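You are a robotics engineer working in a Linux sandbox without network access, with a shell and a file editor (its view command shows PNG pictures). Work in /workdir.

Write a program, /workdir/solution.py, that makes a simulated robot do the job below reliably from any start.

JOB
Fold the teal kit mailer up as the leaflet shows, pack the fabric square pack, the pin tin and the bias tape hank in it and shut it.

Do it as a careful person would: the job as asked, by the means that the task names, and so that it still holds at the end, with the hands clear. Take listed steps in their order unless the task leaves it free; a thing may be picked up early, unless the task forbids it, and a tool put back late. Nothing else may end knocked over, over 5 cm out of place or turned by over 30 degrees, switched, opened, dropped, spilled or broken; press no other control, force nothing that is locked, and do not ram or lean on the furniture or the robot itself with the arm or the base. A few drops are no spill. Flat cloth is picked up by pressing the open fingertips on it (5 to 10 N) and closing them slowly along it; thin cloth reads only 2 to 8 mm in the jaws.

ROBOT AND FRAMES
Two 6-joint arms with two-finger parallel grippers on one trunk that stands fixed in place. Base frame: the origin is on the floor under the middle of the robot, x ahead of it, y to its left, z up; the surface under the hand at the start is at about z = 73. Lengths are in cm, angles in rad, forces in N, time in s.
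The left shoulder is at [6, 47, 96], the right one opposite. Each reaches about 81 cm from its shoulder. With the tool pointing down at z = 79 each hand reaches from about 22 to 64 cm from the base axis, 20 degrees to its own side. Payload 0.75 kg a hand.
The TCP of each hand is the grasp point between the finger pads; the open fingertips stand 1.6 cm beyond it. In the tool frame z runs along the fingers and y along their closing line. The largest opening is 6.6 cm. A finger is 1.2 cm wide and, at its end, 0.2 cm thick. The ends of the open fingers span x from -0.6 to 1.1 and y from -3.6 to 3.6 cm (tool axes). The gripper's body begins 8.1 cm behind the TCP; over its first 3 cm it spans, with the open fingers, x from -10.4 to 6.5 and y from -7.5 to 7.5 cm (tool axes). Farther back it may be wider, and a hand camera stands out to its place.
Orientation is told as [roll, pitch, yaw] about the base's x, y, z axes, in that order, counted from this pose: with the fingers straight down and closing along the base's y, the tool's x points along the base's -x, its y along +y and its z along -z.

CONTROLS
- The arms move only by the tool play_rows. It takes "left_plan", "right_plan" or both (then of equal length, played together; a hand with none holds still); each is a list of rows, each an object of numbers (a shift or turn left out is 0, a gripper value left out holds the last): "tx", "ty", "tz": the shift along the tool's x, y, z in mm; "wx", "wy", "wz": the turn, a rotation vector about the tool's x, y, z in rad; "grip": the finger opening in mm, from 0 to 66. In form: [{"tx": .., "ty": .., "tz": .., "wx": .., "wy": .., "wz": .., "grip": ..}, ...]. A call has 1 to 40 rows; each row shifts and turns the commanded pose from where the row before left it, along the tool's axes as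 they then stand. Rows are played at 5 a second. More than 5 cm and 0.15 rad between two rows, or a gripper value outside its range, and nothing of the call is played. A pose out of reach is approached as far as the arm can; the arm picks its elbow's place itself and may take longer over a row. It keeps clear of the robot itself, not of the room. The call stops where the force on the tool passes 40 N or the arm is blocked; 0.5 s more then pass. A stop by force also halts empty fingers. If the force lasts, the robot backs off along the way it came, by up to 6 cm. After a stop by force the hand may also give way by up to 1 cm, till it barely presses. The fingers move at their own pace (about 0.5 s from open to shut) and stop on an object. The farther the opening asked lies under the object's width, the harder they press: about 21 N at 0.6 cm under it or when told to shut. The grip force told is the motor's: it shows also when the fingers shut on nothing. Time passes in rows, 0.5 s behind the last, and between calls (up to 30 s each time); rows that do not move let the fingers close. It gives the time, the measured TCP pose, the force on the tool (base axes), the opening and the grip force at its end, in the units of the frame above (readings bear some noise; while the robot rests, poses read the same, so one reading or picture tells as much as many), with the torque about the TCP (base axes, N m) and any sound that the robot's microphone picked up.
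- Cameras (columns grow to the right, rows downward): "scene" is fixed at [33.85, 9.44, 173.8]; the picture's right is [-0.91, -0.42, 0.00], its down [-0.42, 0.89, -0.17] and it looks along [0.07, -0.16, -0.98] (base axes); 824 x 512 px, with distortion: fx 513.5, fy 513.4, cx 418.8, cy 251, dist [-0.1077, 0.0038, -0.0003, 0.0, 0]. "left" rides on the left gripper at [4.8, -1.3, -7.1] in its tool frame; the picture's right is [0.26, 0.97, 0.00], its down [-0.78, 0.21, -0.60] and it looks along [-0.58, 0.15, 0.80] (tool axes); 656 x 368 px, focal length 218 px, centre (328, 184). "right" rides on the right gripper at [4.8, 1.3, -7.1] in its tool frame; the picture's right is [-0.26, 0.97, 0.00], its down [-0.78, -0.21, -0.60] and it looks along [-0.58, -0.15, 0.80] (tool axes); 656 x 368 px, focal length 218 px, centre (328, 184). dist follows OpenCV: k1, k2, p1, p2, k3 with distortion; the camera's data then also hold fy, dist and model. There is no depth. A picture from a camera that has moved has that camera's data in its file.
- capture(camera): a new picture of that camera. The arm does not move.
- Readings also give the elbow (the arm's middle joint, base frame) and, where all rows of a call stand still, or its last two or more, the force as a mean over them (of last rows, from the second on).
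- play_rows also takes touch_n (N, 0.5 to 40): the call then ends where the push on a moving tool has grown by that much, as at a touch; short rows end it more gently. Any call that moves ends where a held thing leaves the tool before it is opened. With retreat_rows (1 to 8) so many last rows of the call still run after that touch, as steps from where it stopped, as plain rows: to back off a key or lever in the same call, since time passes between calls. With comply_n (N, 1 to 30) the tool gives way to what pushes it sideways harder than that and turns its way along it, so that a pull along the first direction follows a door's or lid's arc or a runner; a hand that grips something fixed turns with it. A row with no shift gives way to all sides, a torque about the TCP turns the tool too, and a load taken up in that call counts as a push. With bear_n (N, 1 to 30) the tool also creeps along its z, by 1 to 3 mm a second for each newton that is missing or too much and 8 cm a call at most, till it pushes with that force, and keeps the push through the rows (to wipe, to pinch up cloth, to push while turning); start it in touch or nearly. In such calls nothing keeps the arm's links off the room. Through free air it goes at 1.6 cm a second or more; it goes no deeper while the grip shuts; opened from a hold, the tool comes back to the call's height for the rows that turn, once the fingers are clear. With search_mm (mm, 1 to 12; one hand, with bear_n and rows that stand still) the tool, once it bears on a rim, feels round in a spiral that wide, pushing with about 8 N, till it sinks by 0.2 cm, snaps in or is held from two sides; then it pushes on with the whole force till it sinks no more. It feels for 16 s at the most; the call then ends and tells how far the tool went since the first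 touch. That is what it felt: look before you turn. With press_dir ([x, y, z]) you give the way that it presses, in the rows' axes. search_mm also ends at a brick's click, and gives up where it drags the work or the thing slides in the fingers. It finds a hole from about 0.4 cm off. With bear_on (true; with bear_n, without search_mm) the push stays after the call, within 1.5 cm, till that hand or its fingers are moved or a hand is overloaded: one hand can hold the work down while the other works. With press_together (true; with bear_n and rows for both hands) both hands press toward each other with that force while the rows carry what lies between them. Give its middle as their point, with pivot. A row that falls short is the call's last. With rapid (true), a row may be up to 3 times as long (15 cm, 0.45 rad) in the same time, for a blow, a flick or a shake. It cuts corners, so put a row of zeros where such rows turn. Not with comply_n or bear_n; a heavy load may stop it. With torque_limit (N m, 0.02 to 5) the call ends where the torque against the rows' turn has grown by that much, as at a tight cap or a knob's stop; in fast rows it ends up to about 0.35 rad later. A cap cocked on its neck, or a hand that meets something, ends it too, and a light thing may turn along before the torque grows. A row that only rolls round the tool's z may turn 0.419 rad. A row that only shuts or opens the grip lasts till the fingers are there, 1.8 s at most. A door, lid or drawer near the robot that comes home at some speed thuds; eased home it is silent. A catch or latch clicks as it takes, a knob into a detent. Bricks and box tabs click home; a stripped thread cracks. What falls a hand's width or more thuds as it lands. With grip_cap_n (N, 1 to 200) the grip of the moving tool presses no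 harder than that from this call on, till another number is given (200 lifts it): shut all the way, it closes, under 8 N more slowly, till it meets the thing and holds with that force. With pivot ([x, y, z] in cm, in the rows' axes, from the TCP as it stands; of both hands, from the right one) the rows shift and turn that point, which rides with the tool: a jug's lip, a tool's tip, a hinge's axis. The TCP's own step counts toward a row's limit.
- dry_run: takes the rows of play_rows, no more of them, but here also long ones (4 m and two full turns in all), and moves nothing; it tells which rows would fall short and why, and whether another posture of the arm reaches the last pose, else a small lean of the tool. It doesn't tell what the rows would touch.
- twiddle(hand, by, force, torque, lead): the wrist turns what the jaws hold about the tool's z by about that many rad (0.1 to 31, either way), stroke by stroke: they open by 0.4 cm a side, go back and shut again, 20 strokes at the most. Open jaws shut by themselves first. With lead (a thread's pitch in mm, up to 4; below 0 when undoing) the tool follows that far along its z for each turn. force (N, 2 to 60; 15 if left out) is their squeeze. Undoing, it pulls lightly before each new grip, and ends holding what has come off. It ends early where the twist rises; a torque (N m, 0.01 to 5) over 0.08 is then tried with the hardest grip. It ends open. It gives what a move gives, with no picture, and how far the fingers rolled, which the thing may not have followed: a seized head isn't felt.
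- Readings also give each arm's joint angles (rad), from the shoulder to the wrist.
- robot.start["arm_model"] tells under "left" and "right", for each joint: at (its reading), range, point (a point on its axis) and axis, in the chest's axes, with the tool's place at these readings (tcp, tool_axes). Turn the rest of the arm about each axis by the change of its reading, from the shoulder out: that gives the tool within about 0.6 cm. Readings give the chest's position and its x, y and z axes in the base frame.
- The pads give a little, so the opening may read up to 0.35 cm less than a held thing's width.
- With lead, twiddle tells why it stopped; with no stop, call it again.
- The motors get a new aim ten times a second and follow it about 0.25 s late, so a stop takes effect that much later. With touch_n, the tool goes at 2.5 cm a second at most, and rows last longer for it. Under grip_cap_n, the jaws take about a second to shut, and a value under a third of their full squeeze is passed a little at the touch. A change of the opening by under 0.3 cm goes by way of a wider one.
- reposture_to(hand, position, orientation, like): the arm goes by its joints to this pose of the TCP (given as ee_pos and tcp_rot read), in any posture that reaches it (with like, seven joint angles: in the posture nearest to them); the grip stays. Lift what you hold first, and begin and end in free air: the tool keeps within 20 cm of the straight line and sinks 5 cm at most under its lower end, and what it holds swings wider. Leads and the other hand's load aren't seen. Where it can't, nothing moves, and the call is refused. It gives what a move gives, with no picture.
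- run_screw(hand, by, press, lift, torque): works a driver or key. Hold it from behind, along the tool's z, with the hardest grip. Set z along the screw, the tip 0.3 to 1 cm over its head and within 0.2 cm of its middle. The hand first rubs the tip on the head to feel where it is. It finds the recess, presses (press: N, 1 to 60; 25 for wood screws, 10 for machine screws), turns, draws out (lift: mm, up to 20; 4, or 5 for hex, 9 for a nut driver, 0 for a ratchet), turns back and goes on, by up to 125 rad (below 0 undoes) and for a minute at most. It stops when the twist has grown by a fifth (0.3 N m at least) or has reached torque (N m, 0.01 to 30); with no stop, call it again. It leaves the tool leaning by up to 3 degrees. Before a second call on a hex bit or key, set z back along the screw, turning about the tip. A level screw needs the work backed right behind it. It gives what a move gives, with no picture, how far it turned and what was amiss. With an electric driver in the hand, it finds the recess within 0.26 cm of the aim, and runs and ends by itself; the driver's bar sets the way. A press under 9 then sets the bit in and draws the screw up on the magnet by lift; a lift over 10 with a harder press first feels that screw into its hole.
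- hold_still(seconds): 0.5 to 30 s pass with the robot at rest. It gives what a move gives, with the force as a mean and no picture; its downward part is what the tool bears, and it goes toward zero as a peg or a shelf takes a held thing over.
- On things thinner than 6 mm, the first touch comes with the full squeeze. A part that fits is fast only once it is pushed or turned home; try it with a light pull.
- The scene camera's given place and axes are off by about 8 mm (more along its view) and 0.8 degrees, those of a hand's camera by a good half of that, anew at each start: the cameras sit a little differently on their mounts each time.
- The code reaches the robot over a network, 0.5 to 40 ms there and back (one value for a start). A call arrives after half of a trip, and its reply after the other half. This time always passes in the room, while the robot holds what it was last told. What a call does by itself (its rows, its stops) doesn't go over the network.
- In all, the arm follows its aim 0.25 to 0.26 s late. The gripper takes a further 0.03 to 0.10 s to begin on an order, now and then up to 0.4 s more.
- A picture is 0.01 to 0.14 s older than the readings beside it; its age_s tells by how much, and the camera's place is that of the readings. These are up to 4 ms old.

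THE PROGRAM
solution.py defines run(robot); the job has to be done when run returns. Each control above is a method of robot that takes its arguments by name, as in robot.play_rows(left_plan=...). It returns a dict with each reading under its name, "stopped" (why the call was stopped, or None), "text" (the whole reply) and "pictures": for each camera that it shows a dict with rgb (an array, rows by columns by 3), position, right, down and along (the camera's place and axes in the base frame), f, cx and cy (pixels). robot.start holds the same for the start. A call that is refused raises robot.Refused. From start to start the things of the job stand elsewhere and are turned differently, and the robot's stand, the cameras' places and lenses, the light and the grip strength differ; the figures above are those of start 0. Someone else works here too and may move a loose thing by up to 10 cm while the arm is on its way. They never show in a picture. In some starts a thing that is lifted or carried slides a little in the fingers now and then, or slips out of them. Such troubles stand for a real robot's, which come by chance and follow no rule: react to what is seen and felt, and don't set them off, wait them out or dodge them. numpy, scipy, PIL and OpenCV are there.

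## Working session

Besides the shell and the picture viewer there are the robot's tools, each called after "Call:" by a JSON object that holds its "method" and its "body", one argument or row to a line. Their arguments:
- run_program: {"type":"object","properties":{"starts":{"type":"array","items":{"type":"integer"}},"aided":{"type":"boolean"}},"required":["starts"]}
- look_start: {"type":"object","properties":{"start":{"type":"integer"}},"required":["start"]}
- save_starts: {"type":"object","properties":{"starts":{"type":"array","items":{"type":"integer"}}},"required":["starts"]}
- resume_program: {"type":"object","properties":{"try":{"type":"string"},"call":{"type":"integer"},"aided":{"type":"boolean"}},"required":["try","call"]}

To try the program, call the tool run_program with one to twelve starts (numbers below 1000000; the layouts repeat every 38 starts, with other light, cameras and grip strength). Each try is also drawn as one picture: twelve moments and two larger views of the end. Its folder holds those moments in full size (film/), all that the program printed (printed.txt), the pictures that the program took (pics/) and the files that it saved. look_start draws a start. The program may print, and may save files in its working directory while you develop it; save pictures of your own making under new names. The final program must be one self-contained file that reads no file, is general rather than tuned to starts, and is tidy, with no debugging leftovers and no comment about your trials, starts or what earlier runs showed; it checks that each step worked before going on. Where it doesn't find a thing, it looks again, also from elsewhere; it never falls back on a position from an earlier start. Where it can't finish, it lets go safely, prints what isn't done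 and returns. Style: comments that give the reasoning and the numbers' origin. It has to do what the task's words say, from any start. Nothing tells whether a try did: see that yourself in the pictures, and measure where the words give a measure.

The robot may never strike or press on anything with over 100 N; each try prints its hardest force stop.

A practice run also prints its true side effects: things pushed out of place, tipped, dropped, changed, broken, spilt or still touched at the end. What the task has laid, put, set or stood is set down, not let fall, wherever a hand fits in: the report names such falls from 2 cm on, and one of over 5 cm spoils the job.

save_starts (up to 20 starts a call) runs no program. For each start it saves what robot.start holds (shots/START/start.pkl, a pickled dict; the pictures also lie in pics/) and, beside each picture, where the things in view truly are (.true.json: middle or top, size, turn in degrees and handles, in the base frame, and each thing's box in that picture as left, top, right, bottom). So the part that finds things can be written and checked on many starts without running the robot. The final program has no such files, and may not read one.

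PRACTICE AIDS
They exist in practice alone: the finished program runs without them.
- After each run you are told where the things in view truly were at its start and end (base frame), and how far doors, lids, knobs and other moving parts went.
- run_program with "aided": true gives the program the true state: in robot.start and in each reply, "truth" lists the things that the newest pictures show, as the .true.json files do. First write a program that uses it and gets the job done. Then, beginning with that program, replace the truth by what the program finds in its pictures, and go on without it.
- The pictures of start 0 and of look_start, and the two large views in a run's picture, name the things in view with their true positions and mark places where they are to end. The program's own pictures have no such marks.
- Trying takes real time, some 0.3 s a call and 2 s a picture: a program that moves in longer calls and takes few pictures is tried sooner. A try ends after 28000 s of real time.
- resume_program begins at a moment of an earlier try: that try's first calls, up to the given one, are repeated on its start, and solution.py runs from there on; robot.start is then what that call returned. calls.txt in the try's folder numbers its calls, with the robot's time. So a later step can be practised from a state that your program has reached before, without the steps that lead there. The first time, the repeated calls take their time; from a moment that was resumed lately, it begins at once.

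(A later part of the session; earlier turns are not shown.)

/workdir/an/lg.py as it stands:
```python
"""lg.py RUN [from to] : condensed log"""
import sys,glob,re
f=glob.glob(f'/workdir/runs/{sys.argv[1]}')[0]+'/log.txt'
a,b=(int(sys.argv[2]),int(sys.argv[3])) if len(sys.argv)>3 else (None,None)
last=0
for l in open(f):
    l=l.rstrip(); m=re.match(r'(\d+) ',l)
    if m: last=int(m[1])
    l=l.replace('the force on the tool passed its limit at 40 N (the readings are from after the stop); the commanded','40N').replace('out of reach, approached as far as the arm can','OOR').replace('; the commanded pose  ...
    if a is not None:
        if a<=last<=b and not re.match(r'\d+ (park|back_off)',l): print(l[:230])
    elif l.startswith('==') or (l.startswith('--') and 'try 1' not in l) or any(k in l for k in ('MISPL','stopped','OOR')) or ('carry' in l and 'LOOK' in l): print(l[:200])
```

```bash
cd /workdir && for s in 5; do n=$(grep "^== shut" runs/081_start$s/log.txt | awk '{print $6}'); echo "#### $s $n"; python an/lg.py 081_start$s $n $((n+130)) | grep -v "press_on:106[57]\|let_go" | cut -c1-210; done
```

```text
#### 5 427
430 pinch_wall:1073 r -5.9,-3.7,9.1 e -0.2,0.0,0.1 F -1,2,4 g4.00
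431 pinch_wall:1074 LOOK r(0.94,0.04) ok 36.9,-7.4,-26.8 err 1.2,-0.2,0.2 F:86/90
432 pinch_wall:1076 r -5.7,-2.9,3.6 e -0.0,0.1,0.0 F -1,9,8 g0.20 |36.7,-7.6,-26.0,0.0,0.0| FSP<39.5,-3.3,74.2,-25.0,0.0> PT<37.3,-7.6,74.1,-30.0,0.0> BTH<34.7,-12.9,74.1,-32.0,0.0>
433 carry:1131 r -4.8,-4.5,3.7 e 0.2,-0.1,0.2 F -1,-5,-3 g0.20 |36.2,-7.2,-5.0,0.1,0.0| FSP<37.3,-2.2,74.2,-4.0,0.0> PT<36.8,-7.0,74.2,-9.0,0.0> BTH<36.2,-12.8,74.1,-11.0,0.0>
435 carry:1134 LOOK s(0.50,0.02) r(0.97,0.03) ok 36.6,-6.9,-5.5 err 0.4,0.2,-0.5
436 arrange:1156 r -5.7,-2.8,3.8 e 0.1,0.0,0.2 F -3,-4,-1 g0.20
439 turn_wings_in:1680 l 7.3,13.8,19.0 e 0.2,0.2,-0.1 F 2,-1,4 g3.99
440 turn_wings_in:1681 LOOK l(0.78,0.06) ok 36.6,-6.7,-4.8 err 0.4,0.3,0.2
441 turn_wings_in:1680 r 6.7,-13.8,19.1 e 0.1,0.0,-0.1 F 1,1,4 g3.98
442 turn_wings_in:1681 LOOK r(0.69,0.04) ok 36.4,-6.6,-4.7 err 0.2,0.4,0.3
443 turn_wings_in:1683 l 5.8,11.6,13.2 e 0.0,0.0,-0.3 F -12,9,-1 g0.19 LW=-2
443 turn_wings_in:1683 r 5.5,-11.7,13.6 e 0.1,-0.1,0.1 F -8,-6,0 g0.17
444 turn_wings_in:1687 l 1.9,8.2,13.1 e -0.3,0.1,-0.3 F -9,11,-0 g0.37 |35.9,-7.0,-4.0,0.0,0.0| FSP<36.8,-1.9,74.1,-2.0,0.0> LW=93 RW=95
444 turn_wings_in:1687 r 2.1,-8.1,13.5 e -0.1,0.0,0.0 F -5,-7,1 g0.35
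445 turn_wings_in:1690 l 0.9,8.1,12.6 e -0.2,-0.1,-0.2 F 8,-13,-0 g0.37 PT<36.4,-6.8,74.1,-8.0,0.0> BTH<35.9,-12.6,74.1,-10.0,0.0> L=9
445 turn_wings_in:1690 r 0.9,-8.1,12.8 e -0.1,-0.0,-0.0 F 5,9,0 g0.35
446 turn_wings_in:1690 l -0.1,8.0,11.9 e -0.3,-0.1,-0.1 F 6,-12,-1 g0.35 |36.1,-7.0,-4.0,0.2,1.0| L=17
446 turn_wings_in:1690 r 0.1,-8.2,12.1 e -0.1,-0.1,0.1 F 1,4,7 g0.33
447 turn_wings_in:1690 l -0.9,8.0,11.0 e -0.3,-0.1,-0.1 F 1,-3,3 g0.35 L=26
447 turn_wings_in:1690 r -0.8,-8.0,11.3 e -0.1,0.1,0.1 F 1,4,6 g0.33
448 turn_wings_in:1690 l -1.5,8.1,10.1 e -0.2,-0.1,-0.0 F 1,-4,4 g0.37 L=34
448 turn_wings_in:1690 r -1.4,-8.0,10.3 e -0.1,0.1,0.2 F 1,4,4 g0.35
449 turn_wings_in:1690 l -1.9,8.1,8.9 e -0.1,-0.1,-0.0 F 1,-3,3 g0.36 |36.3,-7.0,-5.0,0.2,1.0| PT<36.7,-6.7,74.2,-8.0,1.0> BTH<36.2,-12.5,74.2,-10.0,1.0> RW=93 L=43
449 turn_wings_in:1690 r -1.8,-8.1,9.2 e -0.1,0.1,0.2 F 1,3,4 g0.37
451 turn_wings_in:1692 l -0.3,9.2,11.6 e 0.0,-0.1,0.1 F -0,0,-6 g2.24 |34.4,-6.3,6.0,0.0,0.0| FSP<35.2,-1.1,74.1,6.0,0.0> PT<35.5,-6.2,74.1,-2.0,0.0> BTH<35.5,-11.9,74.1,0.0,0.0> LW=82 RW=82 L=22
451 turn_wings_in:1692 r -0.2,-9.1,11.7 e 0.1,0.2,0.2 F -0,1,-4 g2.22
452 turn_wings_in:1693 l -3.6,10.2,15.0 e 0.0,-0.0,-0.1 F 5,-9,-5 g2.20 LW=80 RW=80
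452 turn_wings_in:1693 r -3.6,-10.3,15.1 e 0.0,-0.1,-0.0 F 3,7,-4 g2.22
455 turn_wings_in:1694 LOOK s(0.37,0.05) l(0.88,0.09) r(0.93,0.07) ok 35.3,-6.3,5.8 err 0.9,0.0,-0.2 L:13/21 LW:55/80 RW:55/80 [L=13] [LW=55] [RW=55]
-- try 2 call 455
457 pinch_wall:1073 r -5.5,-3.4,9.7 e 0.1,0.4,0.7 F -5,-5,4 g3.99 |39.9,-5.1,3.0,0.0,0.0| FSP<41.0,0.0,74.1,3.0,0.0> PT<41.0,-5.1,74.1,-5.0,0.0> BTH<40.6,-10.8,74.1,-3.0,0.0> T=49
458 pinch_wall:1074 LOOK r(0.97,0.41) MISPLACED 35.3,-6.3,5.8 err -4.6,-1.2,2.8 L:13/22 T:0/50 LW:55/81 RW:55/80
465 find_mailer:1766 LOOK s(0.46,0.03) ok 40.4,-4.7,3.8 err 0.4,0.4,0.8 L:14/22 T:0/26 LW:55/81 RW:55/80
-- try 3 call 466
467 turn_wings_in:1680 l -1.7,12.9,17.4 e 0.1,0.2,-0.1 F -1,-1,4 g4.00
468 turn_wings_in:1681 LOOK l(0.91,0.10) ok 40.3,-4.9,3.5 err 0.3,0.2,0.5 B:95/91 L:15/22 T:0/26 LW:55/81 RW:64/80
469 turn_wings_in:1680 r -3.0,-12.3,16.8 e -0.0,-0.0,-0.1 F 1,2,4 g4.02
470 turn_wings_in:1681 LOOK r(0.83,0.07) ok 40.3,-4.5,4.0 err 0.3,0.6,1.0 L:16/22 T:0/26 LW:59/81 RW:64/80
471 turn_wings_in:1683 l -0.9,8.9,12.5 e -0.9,-1.2,0.5 F 2,-17,-0 g0.82 |40.1,-5.0,5.0,0.2,1.0| BTH<41.0,-10.7,74.2,-1.0,1.0> RW=78 LW=78 L=20
471 turn_wings_in:1683 r -0.2,-9.1,12.6 e -0.0,0.7,0.6 F 5,9,-2 g0.48
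472 turn_wings_in:1687 l -0.1,8.1,12.3 e 0.4,-0.0,0.5 F -4,11,5 g0.34 |40.2,-4.8,3.0,0.1,1.0| FSP<41.4,0.3,74.2,2.0,1.0> BTH<40.9,-10.5,74.2,-4.0,1.0> RW=94 LW=97
472 turn_wings_in:1687 r -0.1,-8.0,12.4 e 0.4,0.1,0.5 F -4,-5,6 g0.33
473 turn_wings_in:1690 l -1.2,8.0,11.0 e 0.1,-0.1,0.2 F 1,-3,4 g0.34 |40.4,-4.9,3.0,0.1,0.0| PT<41.5,-4.9,74.1,-6.0,0.0> L=31
473 turn_wings_in:1690 r -1.2,-8.1,11.1 e 0.2,0.1,0.3 F 2,2,4 g0.32
474 turn_wings_in:1690 l -2.0,8.0,9.8 e -0.1,-0.2,0.1 F 0,-4,2 g0.31 L=41
474 turn_wings_in:1690 r -1.9,-8.0,9.9 e 0.1,0.1,0.2 F 3,4,5 g0.33
475 turn_wings_in:1690 l -2.5,8.2,8.4 e -0.1,-0.0,0.0 F 0,-1,3 g0.31 RW=92 LW=93 L=50
475 turn_wings_in:1690 r -2.3,-8.1,8.6 e 0.2,0.2,0.2 F 2,3,4 g0.32
477 turn_wings_in:1692 l -1.0,9.3,11.2 e 0.1,-0.0,0.2 F -1,1,-6 g2.16 |39.3,-4.6,10.0,0.0,0.0| FSP<39.7,0.7,74.1,11.0,0.0> PT<40.4,-4.6,74.1,1.0,0.0> BTH<40.6,-10.2,74.1,4.0,0.0> LW=86 RW=85 L=28 T=24
477 turn_wings_in:1692 r -0.9,-9.2,11.2 e 0.2,0.1,0.2 F -1,-0,-7 g2.22
478 turn_wings_in:1693 l -4.6,10.4,14.4 e 0.1,0.2,0.0 F 3,-11,-5 g2.16
478 turn_wings_in:1693 r -4.6,-10.4,14.4 e 0.2,-0.2,0.1 F 5,6,-6 g2.22
481 turn_wings_in:1694 LOOK s(0.49,0.00) l(0.95,0.01) r(0.92,0.01) ok 39.9,-4.1,10.8 err 0.6,0.5,0.8 T:0/24 [L=24] [LW=86] [RW=86]
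-- try 4 call 481
484 press_on:1066 LOOK l(0.95,0.00) ok 39.6,-4.3,11.0 err 0.3,0.3,1.0 T:0/24
486 press_on:1068 l -2.2,9.0,6.8 e 0.1,0.3,-0.3 F -3,4,18 g4.57 |39.4,-4.9,10.0,0.0,0.0| BTH<40.7,-10.5,74.1,4.0,0.0>
487 bend_tuck:1702 r -1.7,-10.2,19.7 e -0.3,0.2,0.2 F -9,-1,4 g3.02 H -2,5,20 PT<40.5,-4.9,74.1,1.0,0.0> L=26
488 bend_tuck:1703 LOOK r(0.81,0.01) ok 39.7,-4.4,11.6 err 0.3,0.5,1.6 T:0/24
489 bend_tuck:1705 r -1.1,-8.4,19.6 e -0.0,-0.0,-0.1 F -8,-1,4 g3.02 H -2,4,19
490 bend_tuck:1706 r -0.6,-6.8,19.8 e 0.4,-0.4,0.1 F -8,-4,5 g0.00 H -2,4,19 LI=99 LW=83 T=28 RW=80 L=22
497 find_mailer:1766 LOOK s(0.47,0.01) ok 39.5,-4.9,8.8 err 0.4,0.3,0.8 T:0/26 RW:83/80
-- try 5 call 498
500 press_on:1066 LOOK l(0.95,0.00) ok 39.4,-4.8,9.1 err 0.3,0.4,1.1 T:0/26 RW:83/80
502 press_on:1068 l -2.4,9.0,6.7 e -0.1,0.2,-0.5 F 3,1,17 g4.61 |39.2,-5.7,9.0,0.0,0.0| FSP<39.8,-0.3,74.1,9.0,0.0> PT<40.3,-5.6,74.1,-1.0,0.0> BTH<40.3,-11.3,74.1,2.0,0.0>
503 bend_tuck:1702 r -0.5,-10.3,19.8 e 0.0,0.1,-0.1 F -9,-2,4 g2.99 H 1,1,20
504 bend_tuck:1703 LOOK r(0.81,0.01) ok 39.5,-5.2,9.7 err 0.3,0.5,0.7 T:0/26
505 bend_tuck:1705 r 0.0,-8.5,20.2 e 0.0,-0.1,0.0 F -9,-1,4 g2.99 H 1,2,19
506 bend_tuck:1706 r 0.4,-6.3,20.2 e 0.4,0.1,0.0 F -5,-2,3 g0.00 H 1,1,18
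513 find_mailer:1766 LOOK s(0.47,0.01) ok 39.3,-5.6,6.8 err 0.4,0.4,0.8 T:0/26
-- try 6 call 514
516 press_on:1066 LOOK l(0.95,0.00) ok 39.2,-5.6,7.1 err 0.3,0.4,1.1 T:0/26
518 press_on:1068 l -2.3,9.1,6.7 e -0.0,0.4,-0.4 F -1,3,15 g4.57 |39.0,-6.3,6.0,0.0,0.0| FSP<39.8,-0.9,74.1,7.0,0.0> BTH<39.9,-12.0,74.1,0.0,0.0>
519 bend_tuck:1702 r -0.4,-10.4,20.1 e -0.2,-0.0,0.0 F -8,-1,4 g2.96 H -0,2,15
520 bend_tuck:1703 LOOK r(0.80,0.01) ok 39.3,-5.7,7.8 err 0.3,0.6,1.8 L:19/22 T:0/26
521 bend_tuck:1705 r 0.2,-8.4,20.2 e -0.0,0.0,-0.0 F -7,-2,4 g2.96 H -1,3,17
522 bend_tuck:1706 r 0.3,-6.3,20.2 e 0.1,0.1,-0.1 F -6,-2,5 g0.01 H -0,3,17
529 find_mailer:1766 LOOK s(0.47,0.01) ok 39.0,-6.3,4.0 err 0.4,0.4,0.0 L:19/22 T:0/26
-- try 7 call 530
532 press_on:1066 LOOK l(0.95,0.00) ok 38.9,-6.3,4.4 err 0.3,0.4,0.4 T:0/26
534 press_on:1068 l -2.3,9.0,6.7 e 0.0,0.2,-0.5 F 1,3,20 g4.60 |38.7,-7.1,4.0,0.0,0.0| FSP<39.7,-1.8,74.1,4.0,0.0> PT<39.8,-7.2,74.1,-6.0,0.0> BTH<39.3,-12.9,74.1,-3.0,0.0>
535 bend_tuck:1702 r -0.1,-10.2,20.0 e -0.0,0.2,-0.2 F -8,-2,4 g3.01 H -2,2,19
536 bend_tuck:1703 LOOK r(0.80,0.00) ok 39.0,-6.5,5.2 err 0.3,0.7,1.2 L:18/22 T:0/26
537 bend_tuck:1705 r 0.3,-8.3,20.3 e 0.1,0.1,0.0 F -7,-1,4 g3.01 H -1,3,20
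538 bend_tuck:1706 r 0.3,-6.5,20.2 e 0.1,-0.1,-0.0 F -5,-2,4 g0.00 H -1,2,19
545 find_mailer:1766 LOOK s(0.47,0.01) ok 38.7,-7.1,1.6 err 0.3,0.4,0.6 L:18/22 T:0/26
-- try 8 call 546
548 press_on:1066 LOOK l(0.95,0.00) ok 38.6,-7.1,1.9 err 0.2,0.4,0.9 L:19/22 T:0/26
550 press_on:1068 l -2.5,9.3,6.4 e -0.2,0.5,-0.8 F 0,-0,15 g4.60 |38.4,-8.0,1.0,0.1,0.0| FSP<39.6,-2.7,74.1,2.0,0.0> PT<39.4,-8.0,74.1,-8.0,0.0> BTH<38.8,-13.7,74.1,-5.0,0.0>
551 bend_tuck:1702 r -0.2,-10.3,20.1 e -0.1,0.1,-0.1 F -7,-1,4 g3.01 H -0,1,14
552 bend_tuck:1703 LOOK r(0.80,0.00) ok 38.8,-7.3,3.0 err 0.4,0.7,2.0 L:18/22 T:0/26
553 bend_tuck:1705 r 0.2,-8.3,20.3 e 0.0,0.1,0.1 F -7,-2,5 g3.01 H -1,3,15
554 bend_tuck:1706 r 0.4,-6.4,20.2 e 0.2,-0.0,-0.0 F -5,-2,3 g0.00 H 0,2,15
```

```bash
cd /workdir && for s in 33; do n=$(grep "^== shut" runs/081_start$s/log.txt | awk '{print $6}'); echo "#### $s $n"; python an/lg.py 081_start$s $n $((n+140)) | grep -v "press_on:106[57]\|let_go\|turn_wings_in:1690" | sed -e 's/\(FSP\|PT\|BTH\)<[^>]*>//g' | cut -c1-190 | head -112; done
```

```text
#### 33 444
447 pinch_wall:1073 r -5.5,-3.8,9.0 e 0.1,-0.1,-0.0 F -2,2,3 g3.99
448 pinch_wall:1074 LOOK r(0.97,0.03) ok 34.5,-7.2,-32.4 err -0.2,0.2,0.6 RW:4/7
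449 pinch_wall:1076 r -5.6,-2.8,3.6 e 0.0,0.2,0.0 F -2,6,8 g0.16
450 carry:1131 r -1.9,-4.4,3.5 e 0.2,-0.2,-0.1 F 0,8,-1 g0.16 |36.5,-7.6,-4.0,0.1,0.0|   
452 carry:1134 LOOK s(0.50,0.02) r(0.94,0.03) ok 36.4,-7.4,-4.6 err -0.1,0.2,-0.6
453 arrange:1156 r -5.7,-3.0,3.5 e 0.1,-0.2,-0.1 F 5,6,-0 g0.16
456 turn_wings_in:1680 l 7.4,13.8,19.1 e 0.1,0.1,-0.1 F 2,-1,4 g3.94
457 turn_wings_in:1681 LOOK l(0.71,0.05) ok 36.2,-7.1,-4.0 err -0.2,0.4,-0.0
458 turn_wings_in:1680 r 7.4,-13.7,19.0 e 0.2,0.1,-0.1 F 3,1,4 g3.99
459 turn_wings_in:1681 LOOK r(0.58,0.04) ok 36.1,-7.1,-3.9 err -0.3,0.4,0.1
460 turn_wings_in:1683 l 5.8,11.8,13.3 e -0.2,0.2,-0.2 F -12,9,-1 g0.19 |36.2,-7.4,-4.0,0.1,0.0|    RW=5
460 turn_wings_in:1683 r 5.7,-11.5,13.5 e -0.1,0.1,0.0 F -5,-4,0 g0.18
461 turn_wings_in:1687 l 2.3,8.3,13.3 e -0.2,0.2,-0.2 F -7,12,-1 g0.32 |36.0,-7.3,-5.0,0.1,0.0|  LW=95 RW=94
461 turn_wings_in:1687 r 2.3,-8.2,13.6 e -0.1,-0.1,-0.0 F -5,-8,0 g0.36
468 turn_wings_in:1692 l -0.3,9.3,11.6 e -0.1,-0.0,0.0 F -2,-0,-7 g2.23 |36.6,-7.3,-3.0,0.0,0.0| LW=84 RW=83 L=24
468 turn_wings_in:1692 r -0.2,-9.1,11.7 e -0.0,0.2,0.1 F -1,-0,-7 g2.21
469 turn_wings_in:1693 l -3.4,10.5,15.1 e 0.1,0.2,-0.0 F 5,-10,-4 g2.23
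469 turn_wings_in:1693 r -3.5,-10.2,15.3 e 0.0,0.0,0.1 F 4,7,-5 g2.21
472 turn_wings_in:1694 LOOK s(0.38,0.02) l(0.95,0.01) r(0.95,0.01) ok 36.4,-7.0,-3.1 err -0.2,0.3,-0.1 [L=24] [LW=84] [RW=82]
-- try 2 call 472
475 press_on:1066 LOOK l(0.95,0.01) ok 36.2,-7.1,-2.8 err -0.4,0.2,0.2
477 press_on:1068 l -2.2,9.2,6.8 e 0.1,0.4,-0.3 F -0,3,20 g4.59 |36.5,-7.6,-3.0,0.1,0.0|  
478 bend_tuck:1702 r -1.0,-10.2,19.8 e -0.1,0.2,0.1 F -6,-3,5 g2.99 H 1,2,19
479 bend_tuck:1703 LOOK r(0.85,0.01) ok 36.4,-7.1,-2.8 err -0.1,0.5,0.2
480 bend_tuck:1705 r -0.4,-8.5,19.9 e 0.0,-0.1,-0.0 F -6,-3,4 g2.99 H 0,3,19
481 bend_tuck:1706 r -0.3,-6.4,20.0 e 0.1,-0.0,0.0 F -4,-4,4 g0.14 H -0,2,19 RW=80 L=22
482 bend_tuck:1710 r -7.1,-6.4,14.3 e 0.1,0.0,0.3 F 2,0,5 g0.14 H 2,0,18 LT=87 LW=88 LI=93 T=2 RW=88 RT=95 L=56 RI=85
484 bend_tuck:1712 r -6.6,-6.2,13.2 e -0.5,0.2,-0.2 F -1,-0,-3 g0.15 H 0,1,17 T=48 L=50
485 bend_tuck:1713 r -5.3,-6.3,10.9 e -0.6,0.1,-0.3 F 4,1,-2 g0.20 H 1,1,17 |36.7,-7.6,-2.0,0.1,1.0| T=88
487 bend_tuck:1715 r -6.4,-17.4,13.2 e -0.0,-0.0,0.0 F 5,1,-7 g4.48 H 1,2,15  L=44 T=50
488 bend_tuck:1717 LOOK r(0.75,0.00) ok 36.5,-7.0,-2.8 err -0.1,0.7,0.2 T:54/50 LT:80/87 LI:100/93 RT:80/94 [L=44] [T=54]
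-- try 3 call 488
489 tuck_in:1727 r -7.6,-1.6,16.5 e -0.1,-0.2,-0.0 F -4,-9,-0 g5.37 H 1,2,14 |36.6,-7.8,-3.0,0.1,0.0|
490 tuck_in:1728 LOOK r(0.76,0.00) ok 36.3,-7.5,-2.8 err -0.3,0.3,0.2 LT:80/87 LI:100/93 RT:80/94
491 tuck_in:1731 r -6.2,-1.1,14.4 e 0.1,-0.1,0.1 F -0,0,4 g5.40 H 0,3,15 T=53
492 tuck_in:1731 r -6.1,-1.0,13.3 e 0.0,-0.0,0.0 F 1,2,5 g5.37 H -0,1,15 T=67
493 tuck_in:1731 r -5.8,-1.1,12.0 e -0.1,-0.1,-0.2 F -0,-1,5 g5.40 H 0,1,16 T=81
494 tuck_in:1731 r -5.1,-1.0,11.2 e -0.1,-0.0,-0.2 F -8,-11,2 g5.43 H 0,2,14 T=92 L=46
495 tuck_in:1731 r -4.3,-1.0,10.6 e -0.2,0.0,-0.2 F -9,-10,3 g5.43 H 0,2,15 T=105
496 tuck_in:1731 r -4.6,-0.8,9.1 e 0.0,0.2,-0.1 F -1,2,7 g5.47 H 1,3,15 T=108 L=52
497 tuck_in:1731 r -4.8,-0.9,8.5 e 0.1,0.1,0.0 F -0,2,7 g5.47 H 0,3,15 L=57
498 tuck_in:1731 r -5.0,-0.8,8.0 e 0.1,0.2,0.2 F -1,1,9 g5.47 H -0,3,14 T=105 L=62
500 tuck_in:1731 r -5.1,-0.8,7.2 e 0.2,0.2,0.2 F 2,6,2 g5.41 H 1,3,7 stopped in row 1 (right hand): the held thing left the tool T=103 L=70 F=89
501 tuck_in:1738 r 0.2,-1.0,8.9 e 0.1,0.1,0.4 F -7,-8,2 g6.17 H 3,2,7
502 tuck_in:1738 r 0.2,-0.9,8.8 e 0.1,0.1,0.5 F -6,-9,2 g6.17 H 1,3,7
503 tuck_in:1738 r 0.3,-0.7,8.8 e 0.4,0.3,1.0 F -8,-9,6 g6.16 H 1,2,8
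504 tuck_in:1738 r 0.1,-0.8,8.1 e 0.2,0.2,0.9 F -7,-8,4 g6.17 H 2,2,7 L=77 T=100
505 tuck_in:1738 r -0.1,-0.8,7.1 e 0.1,0.2,0.5 F 2,2,7 g6.19 H 1,1,8 L=86 T=93
506 tuck_in:1738 r -0.2,-0.9,6.7 e 0.0,0.1,0.1 F 0,-1,10 g6.18 H 0,2,7 L=91 T=88
508 tuck_in:1742 r -6.7,-11.8,16.5 e 0.3,0.2,0.5 F 5,6,-1 g6.19 H 0,0,2 |36.5,-8.0,-2.0,0.0,0.0| 
511 tuck_in:1743 LOOK s(0.53,0.00) r(0.69,0.00) l(0.97,0.02) ok 36.3,-7.5,-2.0 err -0.2,0.5,0.0 L:82/91 T:93/88 LT:80/87 LI:100/93 RT:80/94 RI:100/86 [L=82] [T=93]
-- try 4 call 511
512 tuck_in:1736 r -0.3,-1.1,10.1 e -0.0,-0.1,0.1 F 1,1,4 g6.19 H -1,1,2
513 tuck_in:1738 r -0.3,-1.5,7.8 e -0.0,-0.4,-0.4 F 2,0,4 g6.19 H -1,1,2
514 tuck_in:1738 r -0.5,-1.3,7.7 e -0.2,-0.3,-0.3 F -6,-9,2 g6.19 H -0,0,2
515 tuck_in:1738 r -0.6,-1.2,7.2 e -0.2,-0.2,-0.3 F -7,-8,2 g6.19 H -1,0,2
516 tuck_in:1738 r -0.9,-1.1,6.7 e -0.4,-0.1,-0.2 F -8,-8,3 g6.17 H -0,1,2
517 tuck_in:1738 r -0.8,-1.1,6.6 e -0.3,-0.1,0.4 F -0,0,18 g6.09 H -1,1,3
518 tuck_in:1738 r -0.8,-1.1,6.6 e -0.3,-0.1,0.3 F -6,-6,23 g6.10 H -1,1,3
520 tuck_in:1742 r -7.2,-12.1,16.1 e -0.2,-0.1,0.1 F 5,7,-1 g6.18 H 0,1,1
523 tuck_in:1743 LOOK s(0.53,0.00) r(0.70,0.00) l(0.97,0.02) ok 36.2,-7.6,-2.0 err 0.0,0.0,0.0 L:83/92 T:92/88 LT:80/87 LI:100/93 RT:80/94 RI:100/86 [L=83] [T=92]
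-- try 5 call 523
524 tuck_in:1736 r -0.3,-1.0,10.1 e 0.0,0.0,0.1 F 0,2,4 g6.18 H -0,1,0
525 tuck_in:1738 r -0.4,-1.2,7.7 e -0.1,-0.2,-0.5 F 0,3,4 g6.18 H -0,1,2
526 tuck_in:1738 r -0.4,-1.3,7.5 e -0.1,-0.3,-0.4 F -7,-8,2 g6.18 H -0,1,1
527 tuck_in:1738 r -0.6,-1.2,7.1 e -0.1,-0.2,-0.4 F -8,-8,2 g6.18 H -0,1,1
528 tuck_in:1738 r -0.8,-1.0,6.7 e -0.3,-0.1,-0.2 F -8,-8,4 g6.18 H -0,1,2
529 tuck_in:1738 r -0.7,-1.0,6.6 e -0.2,0.0,0.3 F -1,-2,19 g6.10 H -0,1,1
530 tuck_in:1738 r -0.6,-1.0,6.6 e -0.1,0.0,0.3 F -0,-0,24 g6.09 H -1,1,1
532 tuck_in:1742 r -7.0,-11.9,16.0 e -0.0,0.1,0.0 F 6,6,-0 g6.19 H -0,-0,1
535 tuck_in:1743 LOOK s(0.53,0.00) r(0.71,0.00) l(0.97,0.02) ok 36.2,-7.7,-2.1 err 0.0,0.0,0.0 L:83/92 T:92/88 LT:80/87 LI:100/93 RT:80/94 RI:100/86 [L=83] [T=92]
-- try 6 call 535
536 tuck_in:1736 r -0.3,-0.9,10.0 e -0.0,0.1,-0.1 F -0,1,4 g6.19 H -1,1,1
537 tuck_in:1738 r -0.3,-1.2,7.8 e -0.1,-0.2,-0.4 F -0,2,4 g6.19 H -0,0,1
538 tuck_in:1738 r -0.3,-1.2,7.7 e -0.0,-0.2,-0.4 F -6,-8,2 g6.19 H -0,-0,0
539 tuck_in:1738 r -0.5,-1.2,7.1 e -0.1,-0.2,-0.4 F -8,-8,2 g6.19 H 1,0,1
540 tuck_in:1738 r -0.7,-1.2,6.7 e -0.2,-0.2,-0.2 F -7,-8,4 g6.19 H -1,1,1
541 tuck_in:1738 r -0.5,-1.1,6.6 e 0.0,-0.1,0.3 F 0,1,17 g6.10 H 0,-0,2
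542 tuck_in:1738 r -0.5,-1.0,6.6 e 0.0,-0.0,0.3 F 1,1,25 g6.08 H -1,1,1
544 tuck_in:1742 r -7.0,-12.1,15.9 e 0.0,-0.1,-0.1 F 5,7,-1 g6.20 H -1,0,1
547 tuck_in:1743 LOOK s(0.53,0.00) r(0.70,0.00) l(0.97,0.02) ok 36.0,-7.9,-2.2 err 0.0,0.0,0.0 L:83/92 T:92/88 LT:80/87 LI:100/93 RT:80/94 RI:100/86 [L=83] [T=92]
-- try 7 call 547
548 tuck_in:1736 r -0.4,-1.1,10.1 e -0.1,-0.1,0.1 F -1,1,3 g6.20 H 0,-0,1
549 tuck_in:1738 r -0.4,-1.2,7.8 e -0.2,-0.2,-0.4 F 1,2,4 g6.20 H -1,0,-0
550 tuck_in:1738 r -0.4,-1.3,7.6 e -0.1,-0.3,-0.5 F -6,-8,2 g6.20 H -0,-0,0
551 tuck_in:1738 r -0.4,-1.3,7.1 e -0.0,-0.3,-0.4 F -6,-8,3 g6.20 H 0,0,0
552 tuck_in:1738 r -0.7,-1.1,6.7 e -0.2,-0.1,-0.2 F -7,-8,5 g6.17 H 0,0,0
553 tuck_in:1738 r -0.6,-1.0,6.6 e -0.1,0.0,0.3 F -0,0,19 g6.08 H -0,0,1
554 tuck_in:1738 r -0.6,-1.0,6.6 e -0.1,-0.0,0.3 F -4,-3,22 g6.08 H 0,1,-0
556 tuck_in:1742 r -7.0,-11.9,16.0 e 0.0,0.1,-0.0 F 5,6,-1 g6.16 H -0,0,-1
559 tuck_in:1743 LOOK s(0.53,0.00) r(0.70,0.00) l(0.97,0.02) ok 35.9,-8.0,-2.4 err 0.0,0.0,0.0 L:83/92 T:92/88 LT:80/87 LI:100/93 RT:80/94 RI:100/86 [L=83] [T=92]
-- try 8 call 559
560 tuck_in:1736 r -0.4,-1.1,10.1 e -0.1,-0.0,0.1 F 1,2,4 g6.16 H -0,-0,0
561 tuck_in:1738 r -0.5,-1.2,7.8 e -0.2,-0.2,-0.4 F 1,2,3 g6.16 H -0,0,-1
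562 tuck_in:1738 r -0.3,-1.2,7.5 e -0.0,-0.2,-0.5 F -5,-8,2 g6.16 H -0,1,0
563 tuck_in:1738 r -0.5,-1.1,7.1 e -0.0,-0.2,-0.4 F -7,-7,2 g6.16 H -1,-1,-0
564 tuck_in:1738 r -0.7,-1.1,6.6 e -0.2,-0.1,-0.3 F -7,-10,4 g6.17 H -1,-0,1
565 tuck_in:1738 r -0.6,-1.0,6.6 e -0.1,-0.0,0.3 F 1,2,17 g6.08 H -0,1,0
566 tuck_in:1738 r -0.5,-1.0,6.6 e -0.0,-0.0,0.3 F -4,-3,24 g6.13 H -0,0,1
568 tuck_in:1742 r -6.7,-11.8,15.9 e 0.3,0.2,-0.1 F 5,7,-1 g6.20 H -0,0,-0
571 tuck_in:1743 LOOK s(0.53,0.00) r(0.69,0.00) l(0.97,0.02) ok 35.9,-8.1,-2.7 err 0.0,0.0,0.0 L:83/92 T:92/87 LT:80/87 LI:100/93 RT:80/94 RI:100/86 [L=83] [T=92]
```

```bash
cd /workdir && for s in 2; do n=$(grep "^== shut" runs/081_start$s/log.txt | awk '{print $6}'); echo "#### $s $n"; python an/lg.py 081_start$s $n $((n+160)) | grep -v "press_on:106[57]\|let_go\|turn_wings_in:1690" | sed -e 's/\(FSP\|PT\|BTH\)<[^>]*>//g' | cut -c1-190 | head -112; done
```

```text
#### 2 461
464 pinch_wall:1073 r -5.4,-3.8,8.9 e 0.2,-0.0,-0.1 F -2,2,3 g4.00
465 pinch_wall:1074 LOOK r(0.97,0.04) ok 34.3,-10.5,-47.1 err 0.3,-0.6,-0.1 B:97/89 L:-7/-0
466 pinch_wall:1076 r -5.8,-3.0,3.5 e -0.1,-0.0,-0.1 F -2,1,11 g0.17 |34.4,-10.3,-47.0,0.0,0.0|   
467 carry:1131 r 3.7,0.2,3.6 e -0.4,-0.0,0.0 F -1,-7,10 g0.17 |43.2,-10.8,-8.0,0.0,0.0|   
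469 carry:1134 LOOK s(0.47,0.03) r(0.96,0.05) ok 44.0,-11.1,-8.0 err 0.8,-0.3,0.0 F:84/90 B:96/89 L:-7/-0
470 arrange:1156 r -6.7,-2.9,3.6 e -0.3,0.3,0.1 F -6,-5,8 g0.17
473 turn_wings_in:1680 l 5.6,14.4,18.5 e -0.1,0.1,-0.2 F -9,6,0 g3.97
474 turn_wings_in:1681 LOOK l(0.79,0.05) ok 43.2,-10.8,-7.5 err 0.0,0.0,0.5
475 turn_wings_in:1680 r 7.2,-13.8,19.1 e 0.1,-0.0,0.0 F 2,1,3 g3.97
476 turn_wings_in:1681 LOOK r(0.51,0.05) ok 42.9,-10.6,-8.7 err -0.3,0.2,-0.7
477 turn_wings_in:1683 l 4.9,12.4,13.6 e 0.3,-0.0,0.3 F 7,-5,7 g0.19 |42.3,-10.9,-5.0,0.1,0.0|    RW=11 LW=-5
477 turn_wings_in:1683 r 5.5,-11.6,13.6 e -0.1,0.0,0.1 F -9,-5,3 g0.21
478 turn_wings_in:1687 l 2.3,8.0,13.8 e -0.1,-0.1,0.2 F -16,15,-0 g0.37 |43.4,-10.5,-11.0,0.0,0.0|    RW=94 LW=97
478 turn_wings_in:1687 r 2.6,-8.2,13.7 e 0.1,-0.1,0.1 F -6,-7,2 g0.33
485 turn_wings_in:1692 l -0.4,9.2,11.7 e -0.1,-0.1,0.1 F -0,-0,-6 g2.20 |43.7,-10.7,-10.0,0.0,0.0|  RW=84 LW=84 L=26
485 turn_wings_in:1692 r -0.3,-9.3,11.6 e -0.0,0.0,0.1 F -2,-1,-7 g2.23
486 turn_wings_in:1693 l -3.6,10.3,15.2 e 0.0,0.1,0.0 F 7,-10,-4 g2.20
486 turn_wings_in:1693 r -3.6,-10.4,15.1 e -0.0,-0.2,-0.0 F 4,7,-5 g2.23
489 turn_wings_in:1694 LOOK s(0.39,0.02) l(0.92,0.01) r(0.95,0.00) ok 43.6,-10.6,-9.8 err -0.1,0.1,0.2 [L=25] [LW=85] [RW=84]
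-- try 2 call 489
492 press_on:1066 LOOK l(0.95,0.00) ok 43.5,-10.8,-9.4 err -0.2,-0.1,0.6
494 press_on:1068 l -2.1,9.2,6.9 e 0.2,0.4,-0.2 F 3,-1,18 g4.59 
495 bend_tuck:1702 r -1.5,-10.4,19.4 e -0.2,0.0,-0.2 F -7,-2,5 g3.00 H 3,-0,17 L=24
496 bend_tuck:1703 LOOK r(0.85,0.01) ok 43.4,-10.9,-10.3 err -0.3,-0.1,-0.3
497 bend_tuck:1705 r -1.2,-8.3,19.5 e -0.2,0.1,-0.1 F -7,-3,3 g3.00 H 2,1,17
498 bend_tuck:1706 r -0.9,-6.4,19.7 e 0.1,-0.0,0.0 F -6,-3,5 g0.19 H 3,-0,18
499 bend_tuck:1710 r -7.0,-6.5,14.4 e 0.0,-0.1,0.3 F 4,1,5 g0.19 H 2,0,17  LW=88 T=3 RW=88 L=55
501 bend_tuck:1712 r -6.3,-6.4,13.4 e -0.4,0.0,-0.1 F -2,-1,-2 g0.21 H 1,1,18 |43.7,-10.8,-10.0,0.2,1.0| T=50 L=47
502 bend_tuck:1713 r -4.8,-6.5,11.1 e -0.2,-0.1,-0.2 F 4,1,-3 g0.21 H 1,0,17 T=92
504 bend_tuck:1715 r -6.2,-17.5,13.5 e 0.0,-0.1,0.2 F 6,1,-9 g4.49 H 2,2,17 L=42 T=53
505 bend_tuck:1717 LOOK r(0.74,0.00) ok 43.6,-10.6,-9.7 err -0.1,0.3,0.3 [L=43] [T=54]
-- try 3 call 505
506 tuck_in:1727 r -7.3,-1.4,16.7 e -0.0,-0.0,-0.2 F -4,-10,-1 g5.39 H 3,2,17
507 tuck_in:1728 LOOK r(0.75,0.00) ok 43.3,-10.8,-9.5 err -0.4,0.1,0.5 T:58/53
508 tuck_in:1731 r -6.0,-1.0,14.0 e 0.1,-0.0,0.0 F 0,3,5 g5.39 H 2,1,18 |43.7,-10.9,-10.0,0.0,0.0| T=59
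509 tuck_in:1731 r -5.8,-1.0,13.3 e 0.2,-0.0,-0.1 F 1,1,5 g5.39 H 1,1,17 T=68
510 tuck_in:1731 r -5.5,-1.0,12.2 e 0.1,-0.1,-0.1 F 1,2,5 g5.39 H 2,1,17 T=81
511 tuck_in:1731 r -5.2,-1.0,11.3 e -0.3,0.0,-0.1 F -10,-10,1 g5.41 H 1,1,17 T=91 L=45
512 tuck_in:1731 r -4.3,-1.1,10.8 e -0.1,-0.0,-0.1 F -8,-8,3 g5.41 H 2,1,16 T=105
513 tuck_in:1731 r -4.6,-1.1,9.2 e 0.1,-0.1,-0.1 F -1,2,7 g5.46 H 1,2,17 T=108 L=51
514 tuck_in:1731 r -4.6,-1.0,8.7 e 0.2,0.0,0.2 F 0,2,7 g5.49 H 1,2,17 L=55
515 tuck_in:1731 r -4.7,-0.9,8.2 e 0.4,0.1,0.4 F 1,1,10 g5.49 H 1,2,17 L=59
516 tuck_in:1731 r -5.0,-0.9,7.3 e 0.3,0.1,0.3 F -0,1,10 g5.43 H 0,2,17 T=104 L=68
517 tuck_in:1738 r 0.2,-1.1,8.2 e 0.1,-0.1,-0.3 F -6,-10,3 g6.23 H 2,1,17 T=102 L=74
518 tuck_in:1738 r 0.2,-1.1,8.2 e 0.2,-0.1,-0.1 F -6,-8,4 g6.24 H 1,2,17
519 tuck_in:1738 r 0.2,-1.0,7.8 e 0.3,-0.0,-0.0 F -7,-10,5 g6.22 H 1,1,16 L=79 T=99
520 tuck_in:1738 r 0.1,-1.1,7.1 e 0.2,-0.1,-0.1 F -8,-9,7 g6.22 H 0,2,17 L=86 T=94
521 tuck_in:1738 r 0.0,-1.1,6.6 e 0.3,-0.1,-0.0 F 3,3,11 g6.21 H 2,2,16 L=91 T=88
522 tuck_in:1738 r 0.1,-1.1,6.6 e 0.3,-0.1,-0.0 F 1,1,18 g6.19 H 2,2,15
524 tuck_in:1742 r -6.8,-12.0,15.9 e 0.2,-0.0,-0.1 F 6,6,-1 g6.22 H 0,2,17
527 tuck_in:1743 LOOK s(0.52,0.00) r(0.72,0.00) l(0.97,0.02) ok 43.8,-10.8,-9.5 err 0.0,0.1,-0.5 L:83/91 T:92/88 [L=83] [T=92]
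-- try 4 call 527
528 tuck_in:1736 r -0.5,-1.1,9.8 e -0.2,-0.1,-0.1 F -1,-2,2 g6.22 H 1,2,16
529 tuck_in:1738 r -0.2,-1.3,7.9 e 0.0,-0.3,-0.3 F 1,2,4 g6.22 H 1,2,15
530 tuck_in:1738 r -0.3,-1.3,7.8 e 0.0,-0.3,-0.2 F -7,-8,1 g6.22 H 1,1,16
531 tuck_in:1738 r -0.3,-1.2,7.2 e 0.1,-0.2,-0.3 F -8,-8,2 g6.22 H 1,2,16
532 tuck_in:1738 r -0.6,-1.2,6.7 e -0.1,-0.2,-0.2 F -9,-11,4 g6.22 H 1,2,15
533 tuck_in:1738 r -0.5,-1.2,6.5 e 0.0,-0.2,0.2 F -0,0,16 g6.12 H 2,1,16
534 tuck_in:1738 r -0.4,-1.2,6.6 e 0.1,-0.2,0.3 F 1,2,21 g6.10 H 1,2,15
536 tuck_in:1742 r -6.9,-12.2,16.1 e 0.1,-0.2,0.1 F 8,7,-1 g6.19 H 1,3,15
539 tuck_in:1743 LOOK s(0.52,0.00) r(0.72,0.00) l(0.97,0.02) ok 43.8,-10.8,-9.4 err 0.0,0.0,0.0 L:83/91 T:92/88 [L=83] [T=92]
-- try 5 call 539
540 tuck_in:1736 r -0.3,-0.9,10.1 e 0.0,0.1,0.1 F -0,1,3 g6.19 H 1,2,16
541 tuck_in:1738 r -0.3,-1.2,7.9 e -0.1,-0.2,-0.3 F 1,3,4 g6.19 H 0,1,16
542 tuck_in:1738 r -0.3,-1.3,7.6 e -0.0,-0.3,-0.4 F -7,-9,1 g6.19 H 0,1,15
543 tuck_in:1738 r -0.4,-1.3,7.1 e 0.0,-0.3,-0.4 F -8,-9,1 g6.19 H 0,2,15
544 tuck_in:1738 r -0.7,-1.2,6.6 e -0.2,-0.2,-0.3 F -10,-11,3 g6.19 H 0,1,15
545 tuck_in:1738 r -0.6,-1.1,6.5 e -0.1,-0.1,0.2 F -1,-1,17 g6.11 H 1,2,16
546 tuck_in:1738 r -0.5,-1.1,6.5 e -0.0,-0.1,0.2 F -3,-3,22 g6.11 H 1,3,15
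548 tuck_in:1742 r -6.7,-11.8,16.1 e 0.3,0.2,0.1 F 6,7,-1 g6.22 H 1,2,15
551 tuck_in:1743 LOOK s(0.52,0.00) r(0.72,0.00) l(0.97,0.02) ok 43.8,-10.8,-9.2 err 0.0,0.0,0.0 L:83/92 T:93/88 [L=83] [T=93]
-- try 6 call 551
552 tuck_in:1736 r -0.4,-1.1,9.8 e -0.1,-0.0,-0.1 F 1,-0,3 g6.22 H 1,3,15
553 tuck_in:1738 r -0.4,-1.3,7.7 e -0.2,-0.3,-0.5 F -0,0,3 g6.22 H 1,2,15
554 tuck_in:1738 r -0.3,-1.3,7.6 e -0.0,-0.3,-0.4 F -8,-10,2 g6.22 H 0,1,15
555 tuck_in:1738 r -0.5,-1.3,7.1 e -0.1,-0.3,-0.4 F -8,-9,2 g6.22 H 1,3,16
556 tuck_in:1738 r -0.7,-1.2,6.6 e -0.2,-0.2,-0.4 F -9,-11,4 g6.16 H 1,2,16
557 tuck_in:1738 r -0.6,-1.2,6.6 e -0.1,-0.2,0.2 F 0,1,16 g6.14 H 2,1,15
558 tuck_in:1738 r -0.6,-1.2,6.5 e -0.1,-0.2,0.2 F -3,-3,22 g6.14 H 2,1,14
560 tuck_in:1742 r -6.8,-12.0,16.1 e 0.2,-0.0,0.1 F 7,6,-1 g6.18 H -1,3,16
563 tuck_in:1743 LOOK s(0.52,0.00) r(0.72,0.00) l(0.97,0.01) ok 43.9,-10.8,-9.2 err 0.0,0.0,0.0 L:84/92 T:92/88 [L=84] [T=92]
-- try 7 call 563
564 tuck_in:1736 r -0.3,-1.1,10.0 e -0.1,-0.1,0.0 F 1,3,4 g6.18 H -1,2,15
565 tuck_in:1738 r -0.4,-1.3,7.7 e -0.1,-0.3,-0.5 F 2,3,3 g6.18 H 0,2,16
566 tuck_in:1738 r -0.3,-1.3,7.6 e -0.1,-0.4,-0.4 F -7,-9,1 g6.18 H 0,1,16
567 tuck_in:1738 r -0.6,-1.3,7.0 e -0.2,-0.4,-0.5 F -7,-8,2 g6.18 H -0,2,14
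568 tuck_in:1738 r -0.7,-1.2,6.6 e -0.3,-0.2,-0.3 F -10,-9,6 g6.19 H 0,3,15
569 tuck_in:1738 r -0.7,-1.2,6.6 e -0.2,-0.2,0.2 F -3,-5,17 g6.11 H 1,2,15
570 tuck_in:1738 r -0.6,-1.2,6.5 e -0.1,-0.2,0.2 F -0,1,24 g6.12 H 0,2,14
572 tuck_in:1742 r -6.8,-12.0,15.9 e 0.2,0.0,-0.1 F 6,6,-1 g6.20 H -0,2,14
575 tuck_in:1743 LOOK s(0.52,0.00) r(0.72,0.00) l(0.97,0.01) ok 43.9,-10.8,-9.2 err 0.0,0.0,0.0 L:84/92 T:91/87 [L=84] [T=91]
```

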